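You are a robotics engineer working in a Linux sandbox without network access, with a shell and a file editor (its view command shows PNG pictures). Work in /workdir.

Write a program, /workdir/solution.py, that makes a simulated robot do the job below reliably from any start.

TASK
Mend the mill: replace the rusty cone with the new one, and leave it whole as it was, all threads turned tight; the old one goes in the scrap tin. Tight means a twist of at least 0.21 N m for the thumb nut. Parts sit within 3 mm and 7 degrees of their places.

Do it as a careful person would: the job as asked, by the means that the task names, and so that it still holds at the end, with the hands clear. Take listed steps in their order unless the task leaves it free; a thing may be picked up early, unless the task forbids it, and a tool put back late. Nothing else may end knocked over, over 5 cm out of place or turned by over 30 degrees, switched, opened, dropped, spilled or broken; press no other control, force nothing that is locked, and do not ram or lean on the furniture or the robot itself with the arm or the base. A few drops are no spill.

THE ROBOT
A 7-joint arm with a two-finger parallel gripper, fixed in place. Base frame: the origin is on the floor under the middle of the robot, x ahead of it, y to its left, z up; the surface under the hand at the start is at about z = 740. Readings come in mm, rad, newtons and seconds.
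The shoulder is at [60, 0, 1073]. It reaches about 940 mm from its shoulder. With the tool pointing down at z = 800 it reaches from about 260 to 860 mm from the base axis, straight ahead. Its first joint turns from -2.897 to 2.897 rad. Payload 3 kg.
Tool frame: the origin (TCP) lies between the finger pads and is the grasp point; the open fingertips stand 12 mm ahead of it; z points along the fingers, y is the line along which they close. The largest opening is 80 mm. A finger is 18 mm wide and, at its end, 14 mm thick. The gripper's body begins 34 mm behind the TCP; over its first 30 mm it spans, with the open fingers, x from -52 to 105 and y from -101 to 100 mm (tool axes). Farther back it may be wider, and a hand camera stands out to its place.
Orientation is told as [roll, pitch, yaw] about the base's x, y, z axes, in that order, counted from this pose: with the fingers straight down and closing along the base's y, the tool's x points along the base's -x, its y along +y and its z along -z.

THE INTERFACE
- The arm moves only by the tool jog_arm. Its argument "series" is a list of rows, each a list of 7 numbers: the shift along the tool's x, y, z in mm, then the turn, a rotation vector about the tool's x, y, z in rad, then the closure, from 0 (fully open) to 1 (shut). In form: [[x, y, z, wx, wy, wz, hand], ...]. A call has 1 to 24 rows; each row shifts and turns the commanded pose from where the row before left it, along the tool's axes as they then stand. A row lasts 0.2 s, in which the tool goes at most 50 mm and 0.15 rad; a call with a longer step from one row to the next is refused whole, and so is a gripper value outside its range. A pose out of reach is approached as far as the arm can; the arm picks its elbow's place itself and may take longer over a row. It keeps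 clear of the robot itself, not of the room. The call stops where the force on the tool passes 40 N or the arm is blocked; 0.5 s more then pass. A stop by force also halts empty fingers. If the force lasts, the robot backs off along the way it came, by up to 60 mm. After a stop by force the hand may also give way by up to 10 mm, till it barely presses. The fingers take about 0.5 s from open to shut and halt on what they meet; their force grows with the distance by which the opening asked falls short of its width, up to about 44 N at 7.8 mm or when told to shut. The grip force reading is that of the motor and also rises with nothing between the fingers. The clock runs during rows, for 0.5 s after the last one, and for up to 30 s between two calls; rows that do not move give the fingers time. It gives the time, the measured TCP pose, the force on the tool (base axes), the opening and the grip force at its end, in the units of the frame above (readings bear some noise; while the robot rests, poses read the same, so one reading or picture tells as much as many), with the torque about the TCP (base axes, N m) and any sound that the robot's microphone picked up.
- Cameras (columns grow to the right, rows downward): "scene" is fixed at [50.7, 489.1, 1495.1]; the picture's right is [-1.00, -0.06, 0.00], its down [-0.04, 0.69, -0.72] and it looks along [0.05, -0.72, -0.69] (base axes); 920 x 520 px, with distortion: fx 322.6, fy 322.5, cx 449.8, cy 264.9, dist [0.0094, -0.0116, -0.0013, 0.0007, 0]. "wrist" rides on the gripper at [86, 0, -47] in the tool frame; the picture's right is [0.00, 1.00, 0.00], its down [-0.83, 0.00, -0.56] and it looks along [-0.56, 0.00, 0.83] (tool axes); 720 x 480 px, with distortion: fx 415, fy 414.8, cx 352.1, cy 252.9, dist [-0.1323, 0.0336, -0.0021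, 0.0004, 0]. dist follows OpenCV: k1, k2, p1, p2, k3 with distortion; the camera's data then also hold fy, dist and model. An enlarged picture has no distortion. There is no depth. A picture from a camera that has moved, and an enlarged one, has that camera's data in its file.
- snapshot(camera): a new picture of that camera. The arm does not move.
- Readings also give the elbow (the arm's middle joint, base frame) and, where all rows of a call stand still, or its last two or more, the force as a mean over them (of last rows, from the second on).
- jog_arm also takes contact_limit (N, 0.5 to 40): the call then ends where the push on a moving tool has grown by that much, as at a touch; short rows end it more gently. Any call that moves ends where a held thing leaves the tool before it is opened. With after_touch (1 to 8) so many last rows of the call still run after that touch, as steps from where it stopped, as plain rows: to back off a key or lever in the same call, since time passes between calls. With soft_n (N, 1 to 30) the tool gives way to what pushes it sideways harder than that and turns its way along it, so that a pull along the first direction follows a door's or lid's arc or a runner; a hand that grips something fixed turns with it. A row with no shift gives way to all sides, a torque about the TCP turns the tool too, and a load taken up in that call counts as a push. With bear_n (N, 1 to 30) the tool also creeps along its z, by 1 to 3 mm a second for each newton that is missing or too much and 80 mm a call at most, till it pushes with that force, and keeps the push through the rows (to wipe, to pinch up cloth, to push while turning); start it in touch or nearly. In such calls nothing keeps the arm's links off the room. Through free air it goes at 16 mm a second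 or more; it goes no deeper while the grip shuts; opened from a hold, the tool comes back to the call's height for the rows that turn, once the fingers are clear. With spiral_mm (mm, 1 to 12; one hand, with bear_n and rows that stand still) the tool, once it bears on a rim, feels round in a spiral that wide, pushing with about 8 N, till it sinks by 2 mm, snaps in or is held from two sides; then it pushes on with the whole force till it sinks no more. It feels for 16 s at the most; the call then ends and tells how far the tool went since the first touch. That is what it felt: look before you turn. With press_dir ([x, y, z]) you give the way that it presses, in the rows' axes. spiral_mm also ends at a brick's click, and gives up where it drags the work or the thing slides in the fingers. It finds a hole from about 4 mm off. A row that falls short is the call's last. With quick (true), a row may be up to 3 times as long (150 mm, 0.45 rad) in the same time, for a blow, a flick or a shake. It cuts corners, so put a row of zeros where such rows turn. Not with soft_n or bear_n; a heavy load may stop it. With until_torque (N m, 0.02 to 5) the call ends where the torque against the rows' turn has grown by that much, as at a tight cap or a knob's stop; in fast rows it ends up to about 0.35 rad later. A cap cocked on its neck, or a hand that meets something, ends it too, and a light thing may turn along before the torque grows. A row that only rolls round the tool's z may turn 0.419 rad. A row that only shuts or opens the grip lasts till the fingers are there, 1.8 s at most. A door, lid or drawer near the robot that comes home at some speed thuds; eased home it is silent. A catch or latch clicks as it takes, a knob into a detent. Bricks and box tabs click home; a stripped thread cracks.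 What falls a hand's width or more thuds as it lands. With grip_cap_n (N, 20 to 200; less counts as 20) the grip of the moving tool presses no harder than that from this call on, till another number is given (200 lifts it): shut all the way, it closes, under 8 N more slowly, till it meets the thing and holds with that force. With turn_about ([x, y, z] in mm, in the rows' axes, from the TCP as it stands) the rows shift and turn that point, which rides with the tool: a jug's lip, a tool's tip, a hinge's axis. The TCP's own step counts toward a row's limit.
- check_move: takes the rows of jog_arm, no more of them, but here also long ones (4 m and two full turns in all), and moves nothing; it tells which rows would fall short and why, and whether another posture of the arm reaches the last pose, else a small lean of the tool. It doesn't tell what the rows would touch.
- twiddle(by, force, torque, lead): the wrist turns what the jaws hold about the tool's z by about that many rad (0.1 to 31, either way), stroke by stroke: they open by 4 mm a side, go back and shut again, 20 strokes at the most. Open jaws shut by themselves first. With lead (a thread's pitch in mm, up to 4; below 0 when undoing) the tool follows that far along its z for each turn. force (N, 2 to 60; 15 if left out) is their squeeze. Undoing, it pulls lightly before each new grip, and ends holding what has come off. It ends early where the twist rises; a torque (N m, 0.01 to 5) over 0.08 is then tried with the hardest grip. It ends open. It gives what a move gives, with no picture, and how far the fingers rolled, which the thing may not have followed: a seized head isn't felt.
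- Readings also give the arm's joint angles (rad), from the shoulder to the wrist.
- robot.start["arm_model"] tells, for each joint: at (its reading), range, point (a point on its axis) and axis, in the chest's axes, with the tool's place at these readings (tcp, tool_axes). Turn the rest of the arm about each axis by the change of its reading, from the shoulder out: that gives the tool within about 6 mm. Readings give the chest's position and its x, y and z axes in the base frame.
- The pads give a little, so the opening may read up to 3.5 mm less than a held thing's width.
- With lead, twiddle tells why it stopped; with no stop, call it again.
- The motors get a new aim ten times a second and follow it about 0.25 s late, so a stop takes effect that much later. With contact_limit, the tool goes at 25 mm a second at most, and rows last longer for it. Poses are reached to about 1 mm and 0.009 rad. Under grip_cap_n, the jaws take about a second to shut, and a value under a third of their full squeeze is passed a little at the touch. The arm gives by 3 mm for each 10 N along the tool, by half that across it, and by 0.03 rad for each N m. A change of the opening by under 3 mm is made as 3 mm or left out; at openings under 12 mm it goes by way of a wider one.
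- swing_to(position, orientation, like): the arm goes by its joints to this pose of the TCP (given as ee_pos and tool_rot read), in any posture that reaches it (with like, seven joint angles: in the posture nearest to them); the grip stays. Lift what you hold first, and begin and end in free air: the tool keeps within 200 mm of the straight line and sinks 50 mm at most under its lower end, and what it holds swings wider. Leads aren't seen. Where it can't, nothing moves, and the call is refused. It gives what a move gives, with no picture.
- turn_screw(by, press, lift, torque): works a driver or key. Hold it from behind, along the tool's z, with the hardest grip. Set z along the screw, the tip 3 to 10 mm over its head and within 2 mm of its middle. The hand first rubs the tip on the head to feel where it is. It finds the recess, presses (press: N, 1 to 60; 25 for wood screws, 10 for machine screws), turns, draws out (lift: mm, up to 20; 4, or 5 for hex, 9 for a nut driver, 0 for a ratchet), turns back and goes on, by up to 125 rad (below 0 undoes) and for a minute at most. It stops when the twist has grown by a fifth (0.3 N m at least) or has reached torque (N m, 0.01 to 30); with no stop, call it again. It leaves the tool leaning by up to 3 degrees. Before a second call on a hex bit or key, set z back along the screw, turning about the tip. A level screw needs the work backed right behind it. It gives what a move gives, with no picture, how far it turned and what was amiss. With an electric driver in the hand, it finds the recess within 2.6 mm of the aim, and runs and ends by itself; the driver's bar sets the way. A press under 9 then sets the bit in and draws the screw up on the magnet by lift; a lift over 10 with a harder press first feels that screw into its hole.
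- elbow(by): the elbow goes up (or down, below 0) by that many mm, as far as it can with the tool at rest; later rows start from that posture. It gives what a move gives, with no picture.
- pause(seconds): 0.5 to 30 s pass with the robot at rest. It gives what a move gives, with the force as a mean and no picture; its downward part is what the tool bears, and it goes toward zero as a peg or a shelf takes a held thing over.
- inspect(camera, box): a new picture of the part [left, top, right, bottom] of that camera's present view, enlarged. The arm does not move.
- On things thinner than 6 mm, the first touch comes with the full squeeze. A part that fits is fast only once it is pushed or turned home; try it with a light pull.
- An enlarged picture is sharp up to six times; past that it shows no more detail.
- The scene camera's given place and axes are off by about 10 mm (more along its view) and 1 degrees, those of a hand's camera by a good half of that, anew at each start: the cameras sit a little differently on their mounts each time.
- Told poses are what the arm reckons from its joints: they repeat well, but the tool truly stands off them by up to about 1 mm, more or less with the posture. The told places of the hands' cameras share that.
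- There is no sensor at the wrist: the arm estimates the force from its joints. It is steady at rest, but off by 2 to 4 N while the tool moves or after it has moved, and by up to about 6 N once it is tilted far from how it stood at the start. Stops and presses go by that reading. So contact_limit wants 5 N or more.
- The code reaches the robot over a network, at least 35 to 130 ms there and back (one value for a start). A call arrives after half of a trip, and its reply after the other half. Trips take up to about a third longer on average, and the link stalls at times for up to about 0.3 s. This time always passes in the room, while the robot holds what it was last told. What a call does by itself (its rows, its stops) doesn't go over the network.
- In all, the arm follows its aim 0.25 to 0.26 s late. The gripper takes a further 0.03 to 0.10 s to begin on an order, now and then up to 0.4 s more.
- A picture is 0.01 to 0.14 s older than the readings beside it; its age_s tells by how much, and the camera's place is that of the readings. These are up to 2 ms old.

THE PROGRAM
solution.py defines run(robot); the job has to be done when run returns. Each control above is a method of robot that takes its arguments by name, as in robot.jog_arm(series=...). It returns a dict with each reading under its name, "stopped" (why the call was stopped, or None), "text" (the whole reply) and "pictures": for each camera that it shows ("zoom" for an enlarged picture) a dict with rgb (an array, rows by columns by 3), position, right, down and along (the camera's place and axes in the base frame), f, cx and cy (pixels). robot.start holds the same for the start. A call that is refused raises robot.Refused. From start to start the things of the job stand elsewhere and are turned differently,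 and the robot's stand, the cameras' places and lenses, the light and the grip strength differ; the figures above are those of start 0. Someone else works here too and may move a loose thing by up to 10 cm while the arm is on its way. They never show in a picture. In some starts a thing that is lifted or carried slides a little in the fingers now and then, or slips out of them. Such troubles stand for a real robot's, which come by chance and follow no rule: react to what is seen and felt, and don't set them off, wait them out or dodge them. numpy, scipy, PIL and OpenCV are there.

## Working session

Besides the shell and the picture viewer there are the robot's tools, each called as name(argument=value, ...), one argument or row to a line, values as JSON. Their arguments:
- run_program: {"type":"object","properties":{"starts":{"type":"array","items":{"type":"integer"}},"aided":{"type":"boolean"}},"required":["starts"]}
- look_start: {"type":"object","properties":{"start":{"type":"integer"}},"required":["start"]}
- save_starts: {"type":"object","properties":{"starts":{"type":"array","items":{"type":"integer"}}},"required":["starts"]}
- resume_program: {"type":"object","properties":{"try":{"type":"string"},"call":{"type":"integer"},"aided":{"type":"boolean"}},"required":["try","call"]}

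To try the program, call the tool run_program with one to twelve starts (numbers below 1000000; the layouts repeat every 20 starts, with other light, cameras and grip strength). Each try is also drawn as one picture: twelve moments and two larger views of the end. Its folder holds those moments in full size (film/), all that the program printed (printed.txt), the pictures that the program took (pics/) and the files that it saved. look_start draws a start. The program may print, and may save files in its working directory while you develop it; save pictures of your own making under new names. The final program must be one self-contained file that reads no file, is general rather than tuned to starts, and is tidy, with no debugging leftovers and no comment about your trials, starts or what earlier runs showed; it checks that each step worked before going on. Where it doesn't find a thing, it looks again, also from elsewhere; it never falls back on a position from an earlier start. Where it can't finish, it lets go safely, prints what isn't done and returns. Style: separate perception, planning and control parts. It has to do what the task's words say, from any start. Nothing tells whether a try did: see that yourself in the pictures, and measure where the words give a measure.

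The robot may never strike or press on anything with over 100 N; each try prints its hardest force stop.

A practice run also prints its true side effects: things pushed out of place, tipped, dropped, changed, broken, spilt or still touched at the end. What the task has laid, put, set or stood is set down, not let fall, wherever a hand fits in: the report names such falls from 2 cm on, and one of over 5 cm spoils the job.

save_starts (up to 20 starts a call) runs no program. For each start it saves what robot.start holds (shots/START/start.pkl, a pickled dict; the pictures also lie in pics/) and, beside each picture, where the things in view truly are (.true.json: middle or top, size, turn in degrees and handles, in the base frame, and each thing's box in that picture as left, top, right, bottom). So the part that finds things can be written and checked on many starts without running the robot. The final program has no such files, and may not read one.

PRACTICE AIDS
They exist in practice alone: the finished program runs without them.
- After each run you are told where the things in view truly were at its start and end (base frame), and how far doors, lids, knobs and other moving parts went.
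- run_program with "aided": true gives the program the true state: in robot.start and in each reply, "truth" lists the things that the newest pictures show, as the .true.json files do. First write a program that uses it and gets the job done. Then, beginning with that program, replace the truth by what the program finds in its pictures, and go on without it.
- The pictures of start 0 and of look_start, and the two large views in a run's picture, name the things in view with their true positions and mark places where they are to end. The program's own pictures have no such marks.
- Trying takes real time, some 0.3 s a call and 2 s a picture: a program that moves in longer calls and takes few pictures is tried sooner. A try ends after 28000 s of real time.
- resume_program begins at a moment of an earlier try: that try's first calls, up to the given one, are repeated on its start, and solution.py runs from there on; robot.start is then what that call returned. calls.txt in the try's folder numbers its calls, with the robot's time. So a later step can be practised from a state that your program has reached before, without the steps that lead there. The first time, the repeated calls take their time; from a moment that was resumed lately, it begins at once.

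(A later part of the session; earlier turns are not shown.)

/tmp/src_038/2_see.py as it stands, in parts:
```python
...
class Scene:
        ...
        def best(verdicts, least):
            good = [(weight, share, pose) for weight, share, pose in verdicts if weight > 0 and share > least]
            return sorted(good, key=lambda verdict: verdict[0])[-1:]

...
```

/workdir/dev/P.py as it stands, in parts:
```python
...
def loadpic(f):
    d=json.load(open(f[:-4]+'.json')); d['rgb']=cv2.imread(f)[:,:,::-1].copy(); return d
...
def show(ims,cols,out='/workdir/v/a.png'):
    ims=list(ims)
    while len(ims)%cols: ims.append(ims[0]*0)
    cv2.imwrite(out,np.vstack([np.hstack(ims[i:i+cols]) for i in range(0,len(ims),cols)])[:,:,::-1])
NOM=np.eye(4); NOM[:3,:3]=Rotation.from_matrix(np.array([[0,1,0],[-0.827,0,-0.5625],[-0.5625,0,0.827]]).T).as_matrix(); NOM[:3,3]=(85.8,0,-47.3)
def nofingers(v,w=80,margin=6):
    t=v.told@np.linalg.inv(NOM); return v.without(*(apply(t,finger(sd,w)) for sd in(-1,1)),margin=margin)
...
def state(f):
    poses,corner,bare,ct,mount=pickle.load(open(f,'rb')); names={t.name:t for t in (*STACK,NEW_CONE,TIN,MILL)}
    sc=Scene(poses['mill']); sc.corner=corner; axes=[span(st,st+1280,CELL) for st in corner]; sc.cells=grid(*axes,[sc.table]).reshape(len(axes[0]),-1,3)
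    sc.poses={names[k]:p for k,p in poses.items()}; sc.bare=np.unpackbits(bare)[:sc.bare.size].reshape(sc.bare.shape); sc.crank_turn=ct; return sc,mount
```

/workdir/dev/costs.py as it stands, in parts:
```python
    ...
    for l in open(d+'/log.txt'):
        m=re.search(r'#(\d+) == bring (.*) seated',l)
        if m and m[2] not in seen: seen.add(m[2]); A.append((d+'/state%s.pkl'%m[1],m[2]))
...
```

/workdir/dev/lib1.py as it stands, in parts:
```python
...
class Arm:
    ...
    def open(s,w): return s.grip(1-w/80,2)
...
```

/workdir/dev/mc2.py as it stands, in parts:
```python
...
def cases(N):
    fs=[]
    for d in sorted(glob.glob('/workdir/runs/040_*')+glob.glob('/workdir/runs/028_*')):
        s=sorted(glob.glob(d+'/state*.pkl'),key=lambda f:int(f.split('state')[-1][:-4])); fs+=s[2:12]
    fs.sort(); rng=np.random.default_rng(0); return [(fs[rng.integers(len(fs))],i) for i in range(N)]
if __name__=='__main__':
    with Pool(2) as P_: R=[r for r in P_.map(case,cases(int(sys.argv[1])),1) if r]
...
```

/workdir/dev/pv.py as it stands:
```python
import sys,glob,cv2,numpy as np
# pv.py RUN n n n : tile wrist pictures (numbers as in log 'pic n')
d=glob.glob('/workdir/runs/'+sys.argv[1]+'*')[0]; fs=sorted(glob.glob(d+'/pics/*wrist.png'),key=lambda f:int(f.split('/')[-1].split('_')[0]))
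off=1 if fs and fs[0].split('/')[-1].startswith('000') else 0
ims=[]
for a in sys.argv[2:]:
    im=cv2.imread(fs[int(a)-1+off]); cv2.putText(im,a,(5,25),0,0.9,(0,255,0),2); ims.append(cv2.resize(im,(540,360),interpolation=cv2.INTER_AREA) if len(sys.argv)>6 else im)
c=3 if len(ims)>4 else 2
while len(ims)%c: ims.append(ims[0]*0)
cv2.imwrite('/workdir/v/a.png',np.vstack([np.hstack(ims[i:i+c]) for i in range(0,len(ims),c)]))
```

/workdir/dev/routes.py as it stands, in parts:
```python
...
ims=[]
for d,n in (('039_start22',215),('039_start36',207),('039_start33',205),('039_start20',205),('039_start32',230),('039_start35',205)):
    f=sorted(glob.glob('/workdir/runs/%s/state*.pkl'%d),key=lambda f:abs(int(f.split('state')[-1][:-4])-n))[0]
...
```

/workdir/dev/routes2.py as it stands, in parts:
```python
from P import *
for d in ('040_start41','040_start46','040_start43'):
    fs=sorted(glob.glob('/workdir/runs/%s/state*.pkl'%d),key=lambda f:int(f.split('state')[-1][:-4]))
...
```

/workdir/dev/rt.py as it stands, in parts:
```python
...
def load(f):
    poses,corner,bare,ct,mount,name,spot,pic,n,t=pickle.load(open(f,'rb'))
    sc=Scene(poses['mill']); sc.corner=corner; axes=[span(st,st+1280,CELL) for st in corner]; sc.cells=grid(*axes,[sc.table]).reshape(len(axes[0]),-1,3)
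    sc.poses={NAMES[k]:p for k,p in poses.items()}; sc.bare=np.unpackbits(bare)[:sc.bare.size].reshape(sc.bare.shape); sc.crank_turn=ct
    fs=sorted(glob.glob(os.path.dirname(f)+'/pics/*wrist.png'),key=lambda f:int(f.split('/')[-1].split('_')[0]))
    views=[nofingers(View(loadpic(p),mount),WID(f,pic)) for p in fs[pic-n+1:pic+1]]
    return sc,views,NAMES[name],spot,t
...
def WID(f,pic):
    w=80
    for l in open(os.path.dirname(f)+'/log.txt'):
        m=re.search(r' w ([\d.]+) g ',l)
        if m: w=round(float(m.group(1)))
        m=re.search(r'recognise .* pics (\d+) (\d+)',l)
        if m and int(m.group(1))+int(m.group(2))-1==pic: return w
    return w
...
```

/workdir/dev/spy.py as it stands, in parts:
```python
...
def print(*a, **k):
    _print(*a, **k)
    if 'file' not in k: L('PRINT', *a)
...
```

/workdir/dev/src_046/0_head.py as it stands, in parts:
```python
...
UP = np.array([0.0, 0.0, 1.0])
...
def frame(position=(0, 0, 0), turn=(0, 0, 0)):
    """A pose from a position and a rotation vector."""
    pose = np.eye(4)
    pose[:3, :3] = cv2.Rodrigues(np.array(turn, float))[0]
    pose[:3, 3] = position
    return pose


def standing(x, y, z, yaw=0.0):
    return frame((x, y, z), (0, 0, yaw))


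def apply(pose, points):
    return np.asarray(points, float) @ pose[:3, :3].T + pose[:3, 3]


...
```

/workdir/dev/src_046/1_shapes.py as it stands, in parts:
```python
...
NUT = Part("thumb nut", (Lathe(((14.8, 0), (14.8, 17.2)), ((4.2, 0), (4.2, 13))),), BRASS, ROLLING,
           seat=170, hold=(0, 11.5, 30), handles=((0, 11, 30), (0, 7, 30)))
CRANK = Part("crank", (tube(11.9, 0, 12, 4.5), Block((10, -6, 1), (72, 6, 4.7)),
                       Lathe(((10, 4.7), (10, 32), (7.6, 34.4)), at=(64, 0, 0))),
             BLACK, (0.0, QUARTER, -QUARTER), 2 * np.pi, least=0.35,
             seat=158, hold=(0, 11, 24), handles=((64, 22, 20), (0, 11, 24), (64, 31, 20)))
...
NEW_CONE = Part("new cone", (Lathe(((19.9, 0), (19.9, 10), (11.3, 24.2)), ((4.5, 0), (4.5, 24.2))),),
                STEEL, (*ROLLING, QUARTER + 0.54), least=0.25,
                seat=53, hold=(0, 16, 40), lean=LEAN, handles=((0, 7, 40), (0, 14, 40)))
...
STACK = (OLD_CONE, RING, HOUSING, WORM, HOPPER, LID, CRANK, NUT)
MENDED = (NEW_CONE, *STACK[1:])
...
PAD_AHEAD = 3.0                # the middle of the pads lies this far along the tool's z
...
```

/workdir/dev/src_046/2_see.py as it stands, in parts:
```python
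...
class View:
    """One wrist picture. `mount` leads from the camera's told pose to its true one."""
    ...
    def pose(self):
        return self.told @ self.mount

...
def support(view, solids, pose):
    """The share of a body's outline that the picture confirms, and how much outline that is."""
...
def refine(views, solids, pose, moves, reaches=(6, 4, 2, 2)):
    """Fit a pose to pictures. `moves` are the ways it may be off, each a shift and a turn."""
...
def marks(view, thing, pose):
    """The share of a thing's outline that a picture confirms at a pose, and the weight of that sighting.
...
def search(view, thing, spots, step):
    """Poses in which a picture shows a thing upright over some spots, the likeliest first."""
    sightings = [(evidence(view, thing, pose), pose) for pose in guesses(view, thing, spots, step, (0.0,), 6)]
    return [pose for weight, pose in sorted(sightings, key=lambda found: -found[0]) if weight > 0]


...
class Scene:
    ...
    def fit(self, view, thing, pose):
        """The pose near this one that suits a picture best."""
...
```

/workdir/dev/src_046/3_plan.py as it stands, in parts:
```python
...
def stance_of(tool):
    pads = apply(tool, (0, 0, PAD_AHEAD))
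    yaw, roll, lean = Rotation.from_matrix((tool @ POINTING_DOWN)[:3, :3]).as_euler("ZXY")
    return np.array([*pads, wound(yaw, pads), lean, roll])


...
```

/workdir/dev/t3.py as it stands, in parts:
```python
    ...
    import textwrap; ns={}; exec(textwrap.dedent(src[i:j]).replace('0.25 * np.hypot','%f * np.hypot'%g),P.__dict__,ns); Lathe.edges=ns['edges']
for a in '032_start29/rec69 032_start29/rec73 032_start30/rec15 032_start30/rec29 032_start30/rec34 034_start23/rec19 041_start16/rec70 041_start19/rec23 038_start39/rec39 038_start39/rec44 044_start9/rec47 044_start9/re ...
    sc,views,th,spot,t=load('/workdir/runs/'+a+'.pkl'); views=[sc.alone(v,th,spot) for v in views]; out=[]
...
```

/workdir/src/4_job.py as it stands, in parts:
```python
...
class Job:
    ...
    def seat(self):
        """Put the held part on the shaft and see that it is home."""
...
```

View /workdir/runs/046_start114/film.png

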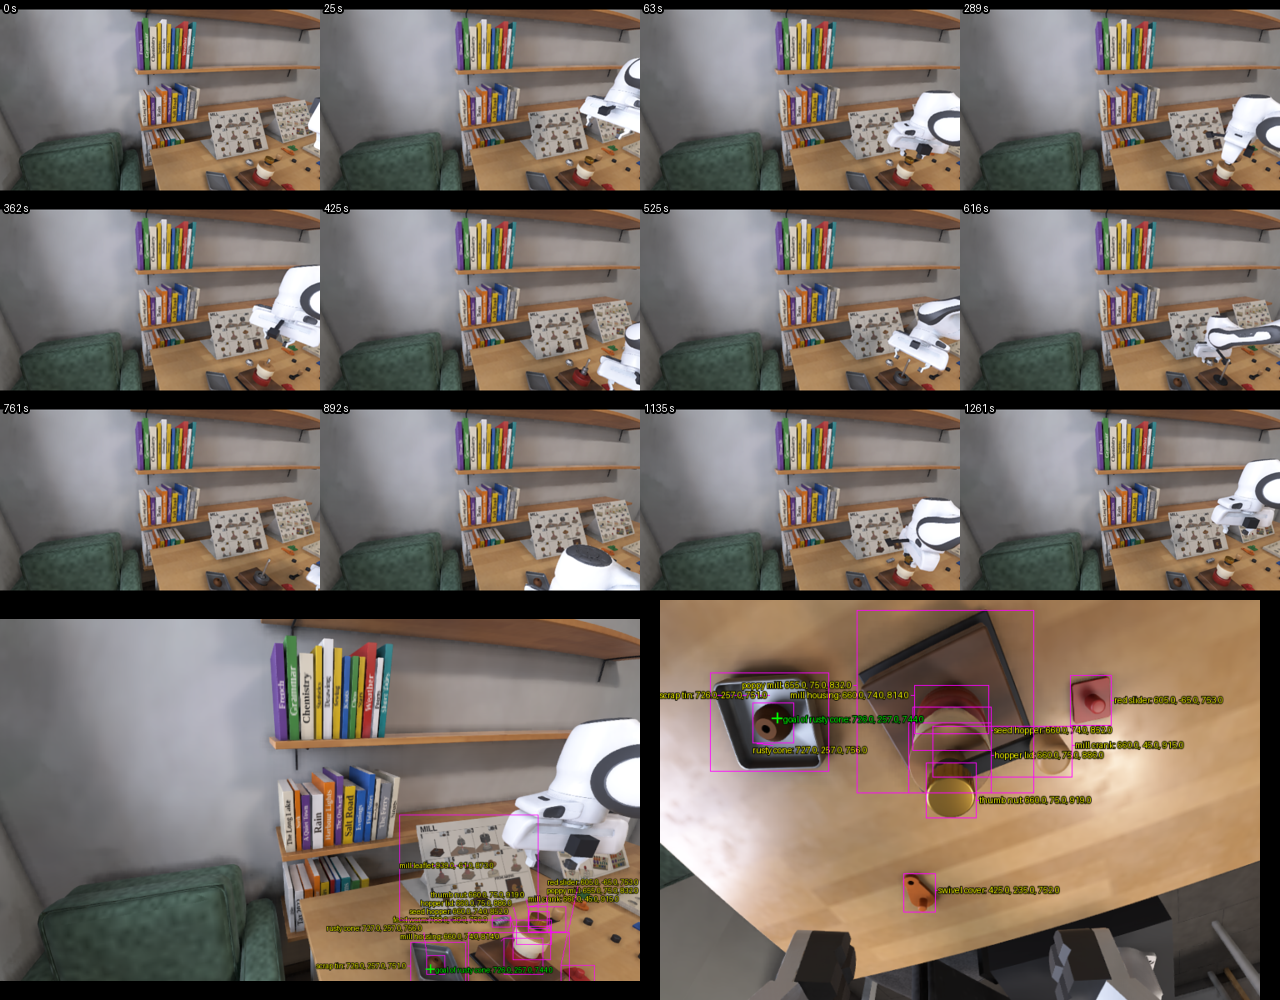

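```bash
cd /workdir; awk '$2>770 && $2<990' runs/046_start114/calls.txt | grep -v check_move | awk '{printf "%s:%s:%s ", $1,$2,substr($4,1,5)}'; echo; ls runs/046_start114/pics/*wrist.png | sed 's/.*\///; s/_wrist.png//' | tr '\n' ' '; grep -i -c . runs/046_start117/calls.txt; awk '{print $4}' runs/046_start117/calls.txt | sort | uniq -c; grep -n -i stop runs/046_start117/printed.txt runs/046_start117/calls.txt | head
```

```text
332:771.3:jog_a 333:771.4:snaps 335:773.6:jog_a 336:775.6:jog_a 337:777.0:jog_a 338:780.4:jog_a 339:784.8:jog_a 340:787.5:jog_a 341:788.7:jog_a 342:792.0:jog_a 344:794.0:jog_a 345:794.1:snaps 347:797.3:jog_a 348:797.4:snaps 349:798.9:jog_a 351:800.6:jog_a 352:802.6:jog_a 353:804.0:jog_a 354:806.5:jog_a 355:808.3:jog_a 357:810.7:jog_a 358:812.5:jog_a 359:812.6:snaps 361:815.1:jog_a 362:816.3:jog_a 363:819.7:jog_a 364:821.3:jog_a 365:822.6:jog_a 366:838.6:jog_a 367:840.9:jog_a 368:842.3:jog_a 369:846.5:jog_a 371:848.3:jog_a 372:848.4:snaps 374:851.8:jog_a 375:853.2:jog_a 376:853.3:snaps 377:854.8:jog_a 379:856.5:jog_a 380:858.3:jog_a 381:859.7:jog_a 382:861.3:jog_a 383:863.2:jog_a 385:865.7:jog_a 386:868.1:jog_a 387:868.2:snaps 389:870.4:jog_a 390:871.6:jog_a 391:875.0:jog_a 392:879.2:jog_a 393:882.0:jog_a 394:883.2:jog_a 395:885.5:jog_a 397:887.5:jog_a 398:887.6:snaps 400:891.9:jog_a 401:892.0:snaps 402:893.5:jog_a 404:895.2:jog_a 405:896.8:jog_a 406:898.2:jog_a 407:900.3:jog_a 408:902.2:jog_a 410:905.0:jog_a 411:907.1:jog_a 412:907.2:snaps 414:909.8:jog_a 415:911.0:jog_a 416:914.4:jog_a 417:916.6:jog_a 418:919.5:jog_a 419:920.7:jog_a 420:923.5:jog_a 422:925.5:jog_a 423:925.6:snaps 425:930.0:jog_a 426:930.1:snaps 427:931.4:jog_a 429:933.3:jog_a 430:934.9:jog_a 431:936.3:jog_a 432:938.1:jog_a 433:940.0:jog_a 435:942.7:jog_a 436:944.9:jog_a 437:945.0:snaps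 439:947.7:jog_a 440:948.9:jog_a 441:952.3:jog_a 442:953.5:jog_a 443:956.4:jog_a 444:957.5:jog_a 445:960.0:jog_a 447:962.1:jog_a 448:962.2:snaps 450:966.3:jog_a 451:966.4:snaps 452:967.9:jog_a 454:969.7:jog_a 455:971.3:jog_a 456:972.6:jog_a 457:974.2:jog_a 458:976.2:jog_a 460:979.5:jog_a 461:979.7:snaps 463:982.3:jog_a 464:983.3:jog_a 465:986.3:jog_a 466:987.5:jog_a 467:988.7:jog_a 468:989.7:jog_a 
000 003 007 011 014 018 021 025 028 032 036 072 078 097 100 120 123 141 146 165 168 188 192 205 225 229 244 253 258 277 280 283 287 291 302 316 320 332 344 348 361 373 376 388 402 406 417 428 432 443 454 457 469 480 483 493 516 527 541 544 547 550 553 557 466
     90 check_move
    312 jog_arm
     57 snapshot
      7 twiddle
```

```bash
cd /workdir; grep -n pause runs/046_start114/calls.txt; grep snapshot runs/046_start114/calls.txt | awk '{printf "%d=%s@%s ", NR,$1,$2}'; echo; grep -B12 -A25 pause runs/046_start114/calls.txt | awk '{printf "%s:%s:%s ", $1,$2,substr($4,1,5)}'
```

```text
180:180 512.4 s pause
1=3@2.9 2=6@15.1 3=9@18.8 4=12@22.6 5=15@24.8 6=18@28.7 7=21@32.1 8=24@34.3 9=27@37.3 10=30@58.5 11=61@318.0 12=66@328.9 13=84@356.7 14=87@360.4 15=105@392.2 16=108@396.3 17=125@424.1 18=129@428.5 19=147@459.4 20=150@462.3 21=169@494.6 22=172@498.1 23=185@521.4 24=203@554.1 25=207@559.1 26=221@588.1 27=230@604.3 28=235@610.8 29=253@639.3 30=256@642.3 31=259@646.5 32=262@650.4 33=266@665.4 34=277@681.8 35=290@706.9 36=294@711.9 37=305@726.8 38=317@750.0 39=321@754.8 40=333@771.4 41=345@794.1 42=348@797.4 43=359@812.6 44=372@848.4 45=376@853.3 46=387@868.2 47=398@887.6 48=401@892.0 49=412@907.2 50=423@925.6 51=426@930.1 52=437@945.0 53=448@962.2 54=451@966.4 55=461@979.7 56=480@1197.0 57=491@1214.4 58=505@1243.6 59=508@1246.8 60=511@1250.2 61=514@1253.0 62=517@1257.2 63=520@1261.1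 
168:494.5:jog_a 169:494.6:snaps 170:495.3:check 171:498.1:jog_a 172:498.1:snaps 173:499.8:jog_a 174:500.3:check 175:501.9:jog_a 176:505.5:jog_a 177:506.7:jog_a 178:508.8:jog_a 179:510.3:jog_a 180:512.4:pause 181:513.8:jog_a 182:518.9:jog_a 183:519.3:check 184:521.3:jog_a 185:521.4:snaps 186:523.1:jog_a 187:523.4:check 188:525.4:jog_a 189:529.0:jog_a 190:530.4:jog_a 191:532.5:jog_a 192:538.0:jog_a 193:539.8:jog_a 194:540.8:check 195:542.0:jog_a 196:544.8:jog_a 197:546.4:jog_a 198:549.3:jog_a 199:550.5:jog_a 200:552.3:jog_a 201:552.6:check 202:554.0:jog_a 203:554.1:snaps 204:554.8:check 205:556.1:jog_a 
```

```bash
cd /workdir; python3 dev/pv.py 046_start114 42 43 44 46
```

```text
(no output)
```

View /workdir/v/a.png

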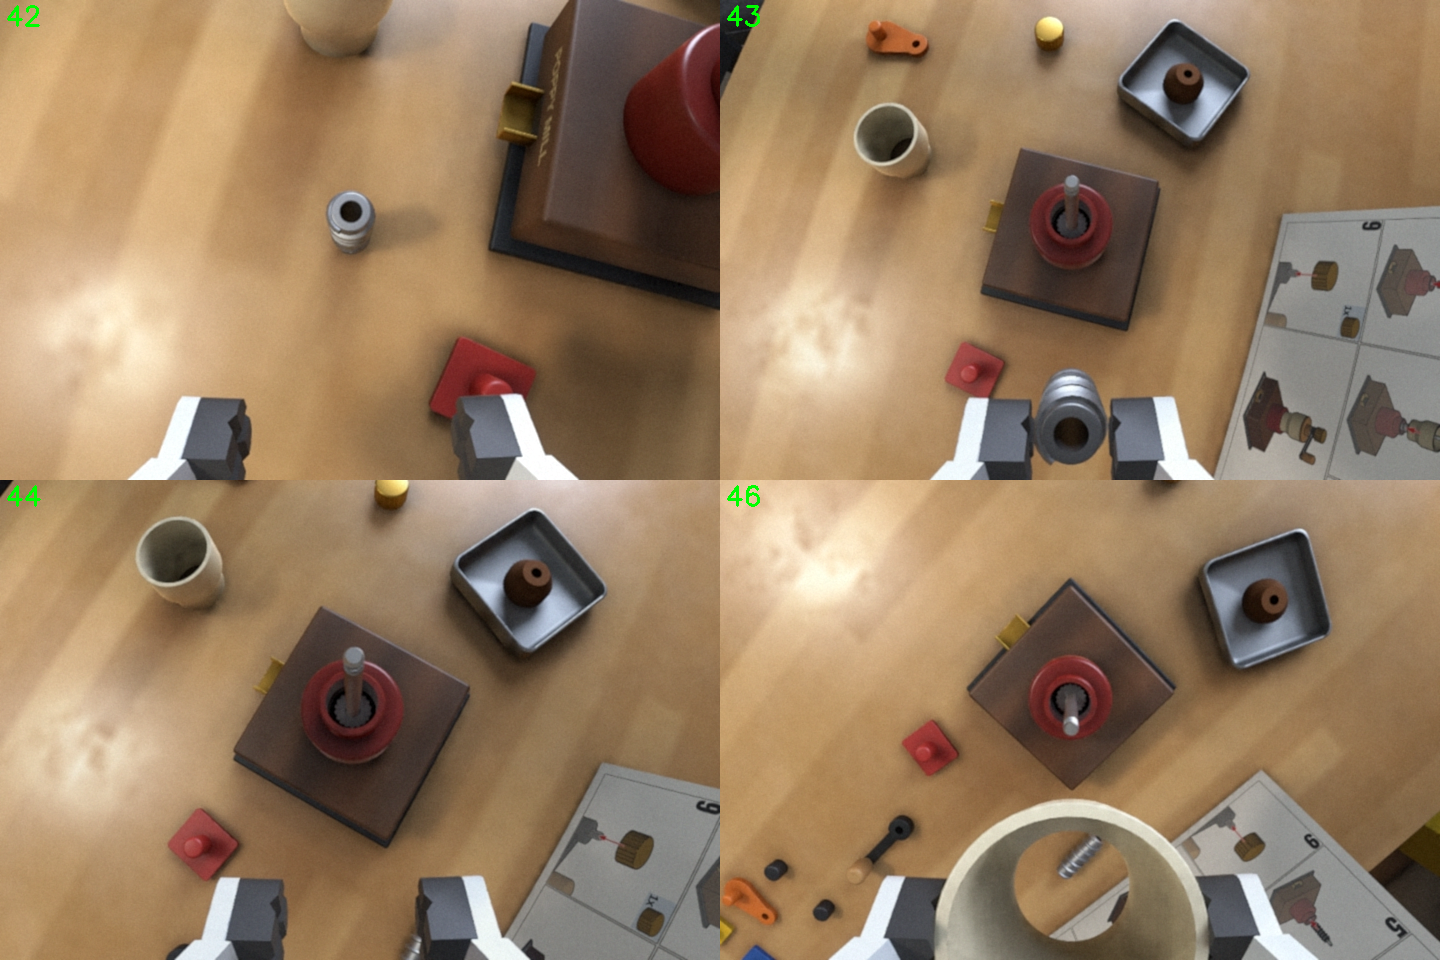

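```bash
cd /workdir/dev; cat > t5.py <<'E'
from P import *
import re
from multiprocessing import Pool
N={t.name:t for t in (*STACK,NEW_CONE)}
def one(d):
    L=open(d+'/log.txt').read().split('\n'); out=[]
    fs=sorted(glob.glob(d+'/pics/*wrist.png'),key=lambda f:int(f.split('/')[-1].split('_')[0]))
    sts=sorted((int(f.split('state')[-1][:-4]),f) for f in glob.glob(d+'/state*.pkl'))
    cur=None; low=None; w=80; wi=False
    for l in L:
        m=re.search(r' w ([\d.]+) g ',l)
        if m: w=round(float(m.group(1)))
        m=re.search(r'== bring (.*) seated',l)
        if m: cur=N[m.group(1)]; low=None; wi=False
        if '== work_in' in l: wi=True
        m=re.search(r'lower (.*) (-?[\d.]+)$',l)
        if m: low=float(m.group(2))
        if '== set_down' in l or 'Mishap' in l: low=None
        m=re.search(r'#(\d+) +confirm mill True pic (\d+)',l)
        if m and cur and low is not None:
            nxt=[f for n,f in sts if n>=int(m.group(1))]
            if nxt and cur not in (CRANK,NUT):
                sc,mount=state(nxt[0]); v=nofingers(View(loadpic(fs[int(m.group(2))]),mount),w)
                steep=np.degrees(np.arctan2(np.hypot(*(v.pose[:3,3]-sc.seat(cur)[:3,3])[:2]),v.pose[2,3]-sc.seat(cur)[2,3]))
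                i=MENDED.index(cur); r=[]
                for p in (cur,MENDED[i+1]):
                    r.append(marks(v,p,sc.fit(v,p,sc.seat(p)))[0] if p is not CRANK else 0)
                out.append((cur.name,low,wi,steep,*r,d.split('/')[-1],int(m.group(2))))
            low=None
    return out
if __name__=='__main__':
    with Pool(2) as P_: R=sum(P_.map(one,sorted(glob.glob('/workdir/runs/04[0145]_*')+glob.glob('/workdir/runs/03[2-9]_*'))),[])
    pickle.dump(R,open('t5.pkl','wb'))
    for i,p in enumerate(MENDED[:6]):
        a=[r for r in R if r[0]==p.name]; neg=[r[5] for r in R if i and r[0]==MENDED[i-1].name]
        print(p.name,len(a),'least',p.least,'pos',np.percentile([r[4] for r in a],[0,2,10,50]),'neg',np.percentile(neg,[50,90,98,100]) if neg else '','steep',np.percentile([r[3] for r in a],[0,50,100]).round(),'low',np.sort([r[1] for r in a])[[0,1,-6,-5,-4,-3,-2,-1]],'work_in',sum(r[2] for r in a))
E
time python3 t5.py
```

```text
multiprocessing.pool.RemoteTraceback: 
"""
Traceback (most recent call last):
  File "/workdir/dev/t5.py", line 6, in one
    L=open(d+'/log.txt').read().split('\n'); out=[]
      ~~~~^^^^^^^^^^^^^^
FileNotFoundError: [Errno 2] No such file or directory: '/workdir/runs/033_start24/log.txt'
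"""

The above exception was the direct cause of the following exception:

Traceback (most recent call last):
  File "/workdir/dev/t5.py", line 32, in <module>
    with Pool(2) as P_: R=sum(P_.map(one,sorted(glob.glob('/workdir/runs/04[0145]_*')+glob.glob('/workdir/runs/03[2-9]_*'))),[])
                              ~~~~~~^^^^^^^^^^^^^^^^^^^^^^^^^^^^^^^^^^^^^^^^^^^^^^^^^^^^^^^^^^^^^^^^^^^^^^^^^^^^^^^^^^^^^^^^
FileNotFoundError: [Errno 2] No such file or directory: '/workdir/runs/033_start24/log.txt'

real	0m15.478s
user	0m28.395s
sys	0m0.841s
```

```bash
cd /workdir/dev; sed -i "s#^def one(d):#def one(d):\n    if not os.path.exists(d+'/log.txt'): return []#" t5.py; time python3 t5.py
```

```text
new cone 102 least 0.25 pos [-0.07 -0.02  0.02  0.3 ] neg  steep [ 7. 13. 29.] low [-1.4 -1.4 16.9 16.9 17.2 17.2 17.7 18.1] work_in 11
grinding ring 72 least 0.4 pos [0.32 0.49 0.64 0.75] neg [0.19 0.28 0.36 0.43] steep [ 8. 12. 29.] low [-1.  -0.7  0.6  0.6  0.7  1.   2.3  4.7] work_in 0
housing 75 least 0.4 pos [0.   0.28 0.63 0.7 ] neg [0.   0.   0.12 0.22] steep [10. 12. 27.] low [-1.2 -1.   0.7  0.8  0.8  2.1  5.1  5.6] work_in 0
feed worm 76 least 0.28 pos [0.12 0.18 0.46 0.5 ] neg [0.13 0.18 0.19 0.2 ] steep [ 7. 11. 13.] low [-1.2 -0.8  0.5  0.5  0.6  0.6  4.9 92.2] work_in 4
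hopper 73 least 0.4 pos [0.   0.22 0.62 0.73] neg [0.   0.   0.21 0.23] steep [ 6. 11. 13.] low [-1.  -0.4  0.4  0.4  0.5  0.6  1.5  2.1] work_in 0
lid 74 least 0.4 pos [0.   0.   0.52 0.57] neg [0. 0. 0. 0.] steep [26. 28. 36.] low [-0.9 -0.4  2.8  4.6 17.4 34.6 35.  35.1] work_in 14
real	0m19.302s
user	0m35.250s
sys	0m1.179s
```

```bash
cd /workdir/dev; cat > t6.py <<'E'
from P import *
import re
R=pickle.load(open('t5.pkl','rb'))
print([(r[0][-5:],round(float(r[4]),2),r[6][:3]+r[6][9:],r[7]) for r in R if r[0] not in('new cone',) and r[4]<0.42])
print([(r[1],round(float(r[4]),2),r[6],r[7]) for r in R if r[0]=='feed worm' and (r[2] or r[1]>2)])
def pic(d,n): return sorted(glob.glob('/workdir/runs/'+d+'/pics/*wrist.png'),key=lambda f:int(f.split('/')[-1].split('_')[0]))[n]
sel=[('046_start114',43)]+[(r[6],r[7]-1) for r in R if r[0]=='feed worm' and (r[2] or r[1]>2)]+[(r[6],r[7]-1) for r in R if r[0]=='feed worm' and not r[2] and r[6][:3]=='040'][:6]
ims=[]
for d,n in sel:
    im=loadpic(pic(d,n))['rgb'][300:480,270:450]; im=cv2.resize(im,(270,270)); cv2.putText(im,d[:3]+'_'+d[9:],(3,18),0,0.6,(0,255,0),2); ims.append(im)
show(ims,4)
E
python3 t6.py
```

```text
[(' worm', 0.21, '03227', 67), ('lid', 0.0, '03227', 78), (' worm', 0.36, '03423', 56), (' worm', 0.37, '03432', 81), (' ring', 0.32, '03839', 51), (' worm', 0.12, '03936', 78), ('using', 0.0, '04046', 59), ('opper', 0.0, '04117', 61), (' worm', 0.15, '04118', 76), ('using', 0.0, '04120', 60), ('lid', 0.0, '0440', 72), ('lid', 0.0, '04518', 71), ('opper', 0.0, '0457', 94)]
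[(-0.1, 0.48, '032_start26', 46), (92.2, 0.53, '034_start26', 55), (0.5, 0.57, '038_start39', 58), (4.9, 0.43, '039_start20', 38), (0.6, 0.51, '040_start44', 43)]
```

View /workdir/v/a.png

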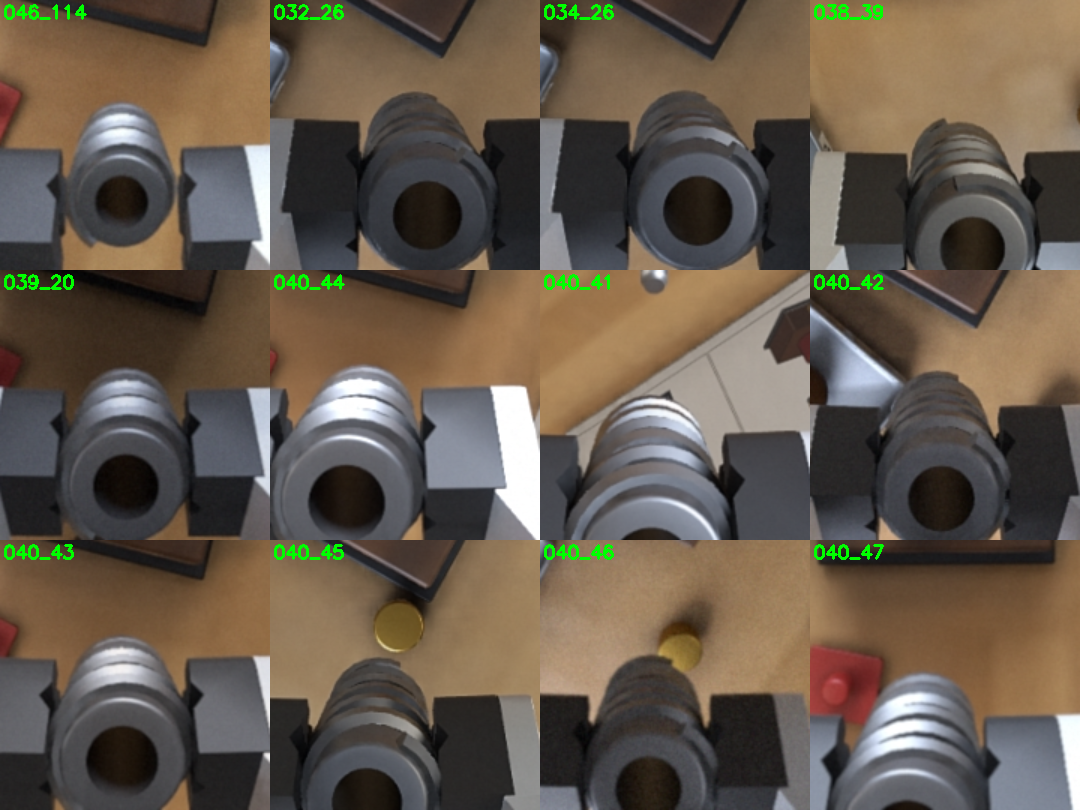

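```bash
cd /workdir/dev; cat > t7.py <<'E'
from P import *
def pic(d,n): return sorted(glob.glob('/workdir/runs/'+d+'/pics/*wrist.png'),key=lambda f:int(f.split('/')[-1].split('_')[0]))[n]
ims=[]
for d,n,t in [('032_start27',67,'worm'),('039_start36',78,'worm'),('041_start18',76,'worm'),('034_start23',56,'worm'),('040_start46',59,'housing'),('041_start20',60,'housing'),('041_start17',61,'hopper'),('045_start7',94,'hopper'),('044_start0',72,'lid'),('045_start18',71,'lid'),('032_start27',78,'lid'),('038_start39',51,'ring')]:
    im=loadpic(pic(d,n))['rgb'][90:350,220:480].copy(); cv2.putText(im,d[:3]+'_'+d[9:]+' '+t,(3,18),0,0.6,(0,255,0),2); ims.append(im)
show(ims,4)
E
python3 t7.py
```

```text
(no output)
```

View /workdir/v/a.png

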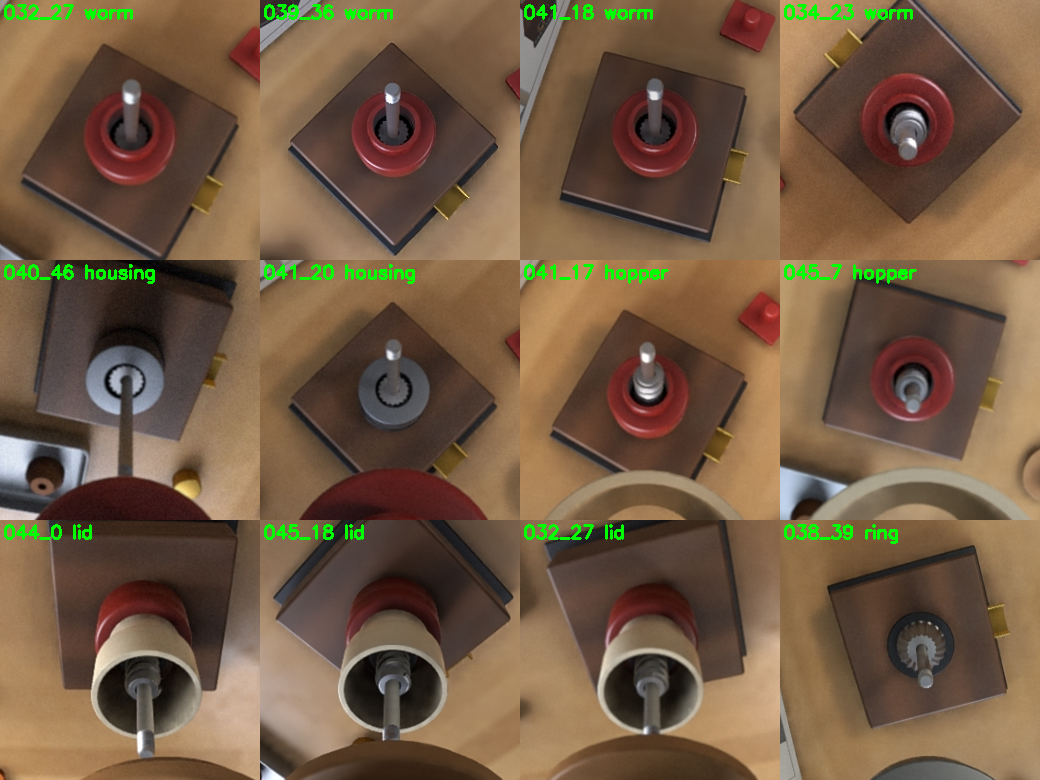

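```bash
cd /workdir/dev; cat > t8.py <<'E'
from P import *
import re
from multiprocessing import Pool
N={t.name:t for t in (*STACK,NEW_CONE)}
def measure(v,w,part):
    tool=v.told@np.linalg.inv(NOM); pads=apply(tool,(0,0,PAD_AHEAD)); yaw=stance_of(tool)[3]
    v=nofingers(v,w,3); best=None
    for y in ((yaw,yaw+np.pi) if part is CRANK else (yaw,)):
        pose=standing(*pads[:2],pads[2]-part.hold[1],y); sags=np.arange(-2,27,1.5); sh=[]
        for s in sags:
            p=refine([v],part.solids,frame(-s*UP)@pose,((1,0,0,0,0,0),(0,1,0,0,0,0)),(6,4,2)) ; sh.append(support(v,part.solids,p)[0] if np.linalg.norm((p-pose)[:2,3])<2.5 else 0)
        sh=np.array(sh); r=(sags[np.argmax(sh)],sh.max(),sh[sags<5].max(),sh[sags>8].max())
        if best is None or r[1]>best[1]: best=r
    return best
def one(d):
    if not os.path.exists(d+'/log.txt'): return []
    L=open(d+'/log.txt').read().split('\n'); out=[]
    fs=sorted(glob.glob(d+'/pics/*wrist.png'),key=lambda f:int(f.split('/')[-1].split('_')[0]))
    sts=sorted(glob.glob(d+'/state*.pkl'))
    if not sts: return []
    _,mount=state(sts[0]); cur=None; armed=False; w=80; rec=None
    for l in L:
        m=re.search(r' w ([\d.]+) g ',l)
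        if m: w=round(float(m.group(1)))
        m=re.search(r'== bring (.*) seated',l)
        if m: cur=N[m.group(1)]; rec=None
        if re.search(r'== seat *$',l): armed=True
        if 'Mishap' in l:
            armed=False
            if rec: rec[-1]+=' M'; rec=None
        m=re.search(r'confirm mill True pic (\d+)',l)
        if m and armed:
            armed=False; rec=[cur.name,*measure(View(loadpic(fs[int(m.group(1))]),mount),w,cur),d.split('/')[-1].replace('start',''),int(m.group(1)),'']; out.append(rec)
        m=re.search(r'lower (.*) (-?[\d.]+)$',l)
        if m and rec: rec[-1]+=' low'+m.group(2)
        if '== work_in' in l and rec: rec[-1]+=' wi'
    return out
if __name__=='__main__':
    with Pool(2) as P_: R=sum(P_.map(one,sorted(glob.glob('/workdir/runs/04[0145]_*')+glob.glob('/workdir/runs/03[489]_*')),1),[])
    pickle.dump(R,open('t8.pkl','wb'))
    for p in MENDED:
        a=[r for r in R if r[0]==p.name]
        print(p.name,len(a),'sag',np.percentile([r[1] for r in a],[0,10,50,90]),'near',np.percentile([r[3] for r in a],[0,10,50]),'far',np.percentile([r[4] for r in a],[50,90,100]))
        for r in a:
            if r[1]>4.5 or re.search(r'low([3-9]|\d\d)',r[-1]): print('    %.0f best %.2f near %.2f'%tuple(r[1:4]),*r[5:])
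    _,mount=state(glob.glob('/workdir/runs/045_start14/state*.pkl')[0])
E
time python3 t8.py
```

```text
new cone 64 sag [-2.  -2.  -0.5  5.5] near [0.06 0.12 0.53] far [0.28 0.37 0.5 ]
    4 best 0.27 near 0.27 034_30 58  low18.1
    6 best 0.14 near 0.11 034_37 28  low16.9
    7 best 0.11 near 0.10 034_38 33  low16.9
    4 best 0.17 near 0.17 034_40 28  low16.3
    -2 best 0.58 near 0.58 038_24 33  low17.2
    6 best 0.13 near 0.10 038_39 28  low17.2
    6 best 0.17 near 0.16 039_20 28  low1.4
    7 best 0.22 near 0.22 039_22 44  low1.6
    1 best 0.55 near 0.55 040_42 32  low3.4
    6 best 0.17 near 0.14 040_44 33  low1.8
    -2 best 0.50 near 0.50 040_49 28  low4.6
    -2 best 0.53 near 0.53 040_51 28  low16.1
    -2 best 0.64 near 0.64 040_52 33  low3.4
    6 best 0.10 near 0.06 041_14 62  low1.4
    6 best 0.16 near 0.13 041_19 61  low5.7
    7 best 0.16 near 0.14 041_20 31  low14.8
    -0 best 0.63 near 0.63 041_27 34  low3.9
    7 best 0.22 near 0.18 044_0 48  wi low6.3
    -2 best 0.53 near 0.53 044_1 52  low16.8
    -0 best 0.56 near 0.56 044_12 36  wi low4.1
    2 best 0.17 near 0.17 044_8 29  low8.4
    10 best 0.16 near 0.13 045_12 59  low1.3
    -2 best 0.64 near 0.64 045_15 40  wi low16.7
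    7 best 0.17 near 0.12 045_18 33  low1.7
    -0 best 0.62 near 0.62 045_7 55  wi low5.3
grinding ring 63 sag [-2.  -0.5 -0.5  2.2] near [0.01 0.14 0.87] far [0.5  0.6  0.82]
    6 best 0.31 near 0.31 034_32 41  low0.0
    4 best 0.94 near 0.94 040_52 36  low4.7
    7 best 0.09 near 0.08 041_15 54  low0.1
    19 best 0.07 near 0.01 045_15 48  low0.0
housing 62 sag [-2.  -0.5 -0.5  4. ] near [0.04 0.13 0.79] far [0.57 0.63 0.7 ]
    -0 best 0.75 near 0.75 038_26 38  low5.6
    10 best 0.07 near 0.05 039_21 39  low0.4
    7 best 0.08 near 0.07 039_22 50  low0.1
    -0 best 0.82 near 0.82 039_36 42  low5.1
    10 best 0.09 near 0.07 040_46 59  low0.0
    6 best 0.09 near 0.07 041_27 40  low0.4
    8 best 0.13 near 0.12 044_4 58  low0.2
    10 best 0.06 near 0.04 045_18 39  low-0.1
feed worm 61 sag [-2.  -2.  -0.5  8.5] near [0.09 0.18 0.74] far [0.4  0.51 0.65]
    -2 best 0.77 near 0.77 034_26 54  low92.2 wi
    7 best 0.29 near 0.28 034_32 81  low0.1
    8 best 0.32 near 0.31 038_39 57  wi low0.5
    -0 best 0.69 near 0.69 039_20 37  low4.9
    13 best 0.16 near 0.09 039_31 43  low-0.2
    8 best 0.23 near 0.21 039_32 62  low0.0
    13 best 0.22 near 0.20 039_35 42  low-0.3
    18 best 0.17 near 0.14 040_41 42  low-0.0
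    6 best 0.27 near 0.19 040_46 62  low0.5
    16 best 0.23 near 0.15 044_3 43  low0.1
    6 best 0.18 near 0.15 044_4 61  low-0.0
    8 best 0.18 near 0.11 044_8 46  low-0.1
    8 best 0.20 near 0.09 045_9 49  low-0.0
hopper 61 sag [-2.  -0.5  8.5 19. ] near [0.11 0.15 0.37] far [0.37 0.49 0.53]
    10 best 0.28 near 0.16 034_23 58  low-0.0
    8 best 0.28 near 0.14 034_24 45  low0.2
    18 best 0.33 near 0.27 034_26 57  low0.0
    12 best 0.29 near 0.16 034_30 70  low0.1
    13 best 0.22 near 0.12 034_32 84  low-0.0
    10 best 0.27 near 0.14 034_34 45  low-0.0
    18 best 0.35 near 0.34 034_40 40  low-0.1
    19 best 0.48 near 0.45 038_22 118  low0.2
    10 best 0.27 near 0.12 038_24 45  low0.0
    19 best 0.53 near 0.51 038_25 45  low-0.1
    19 best 0.28 near 0.26 038_26 44  low-0.1
    12 best 0.30 near 0.18 038_30 40  low0.1
    10 best 0.42 near 0.29 038_36 49  low10.9 wi M
    12 best 0.30 near 0.18 038_39 60  low0.6
    20 best 0.50 near 0.50 039_21 45  low0.0
    20 best 0.47 near 0.45 039_22 56  low-0.1
    18 best 0.37 near 0.35 039_28 40  low0.1
    19 best 0.41 near 0.38 039_32 65  low0.2
    8 best 0.30 near 0.15 039_33 50  low0.2
    19 best 0.36 near 0.31 039_36 81  low0.2
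    8 best 0.31 near 0.17 040_43 44  low-0.0
    8 best 0.28 near 0.17 040_44 45  low-0.1
    18 best 0.38 near 0.37 040_48 40  low0.4
    19 best 0.49 near 0.48 040_49 40  low0.2
    8 best 0.29 near 0.18 040_50 40  low-1.0
    20 best 0.32 near 0.27 041_17 61  low0.3
    19 best 0.33 near 0.30 041_20 70  low0.4
    20 best 0.43 near 0.42 041_27 46  low-0.2
    18 best 0.48 near 0.48 044_1 64  low-0.0
    10 best 0.27 near 0.11 044_3 46  low-0.2
    18 best 0.37 near 0.30 044_6 51  low-0.2
    18 best 0.34 near 0.30 045_12 71  low0.0
    10 best 0.28 near 0.13 045_14 45  low0.2
    19 best 0.35 near 0.33 045_2 47  low-0.0
    8 best 0.24 near 0.16 045_7 94  low-0.4
lid 60 sag [-2.  -0.5 -0.5 -0.5] near [0.44 0.51 0.59] far [0.02 0.07 0.22]
    -0 best 0.56 near 0.56 034_24 48  low34.6 wi
    -0 best 0.44 near 0.44 034_37 43  low35.0 wi
    6 best 0.66 near 0.62 040_42 47  low4.6
    -0 best 0.61 near 0.61 041_18 82  low17.4 wi
crank 59 sag [-2.  -0.5 -0.5  2.8] near [0.   0.09 0.31] far [0.07 0.13 0.17]
    -0 best 0.23 near 0.23 038_24 51  low11.4 wi
    12 best 0.13 near 0.00 039_31 56  low0.1
    12 best 0.09 near 0.07 039_35 51  low-0.2
    12 best 0.05 near 0.00 041_15 82  low0.2
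    -0 best 0.30 near 0.30 041_17 67  low11.0 wi
    12 best 0.17 near 0.00 044_3 56  low-0.1
    10 best 0.15 near 0.00 044_5 118  low10.9 wi
    12 best 0.16 near 0.00 045_15 75  low0.2
    -0 best 0.30 near 0.30 045_18 78  low11.5 wi
thumb nut 58 sag [-2.   -2.   -0.5  -0.05] near [0.05 0.54 0.66] far [0.21 0.27 0.28]
    16 best 0.14 near 0.13 034_32 93  wi
    18 best 0.22 near 0.16 039_31 59 
    16 best 0.16 near 0.05 044_3 59  wi
real	1m20.261s
user	2m34.283s
sys	0m0.749s
```

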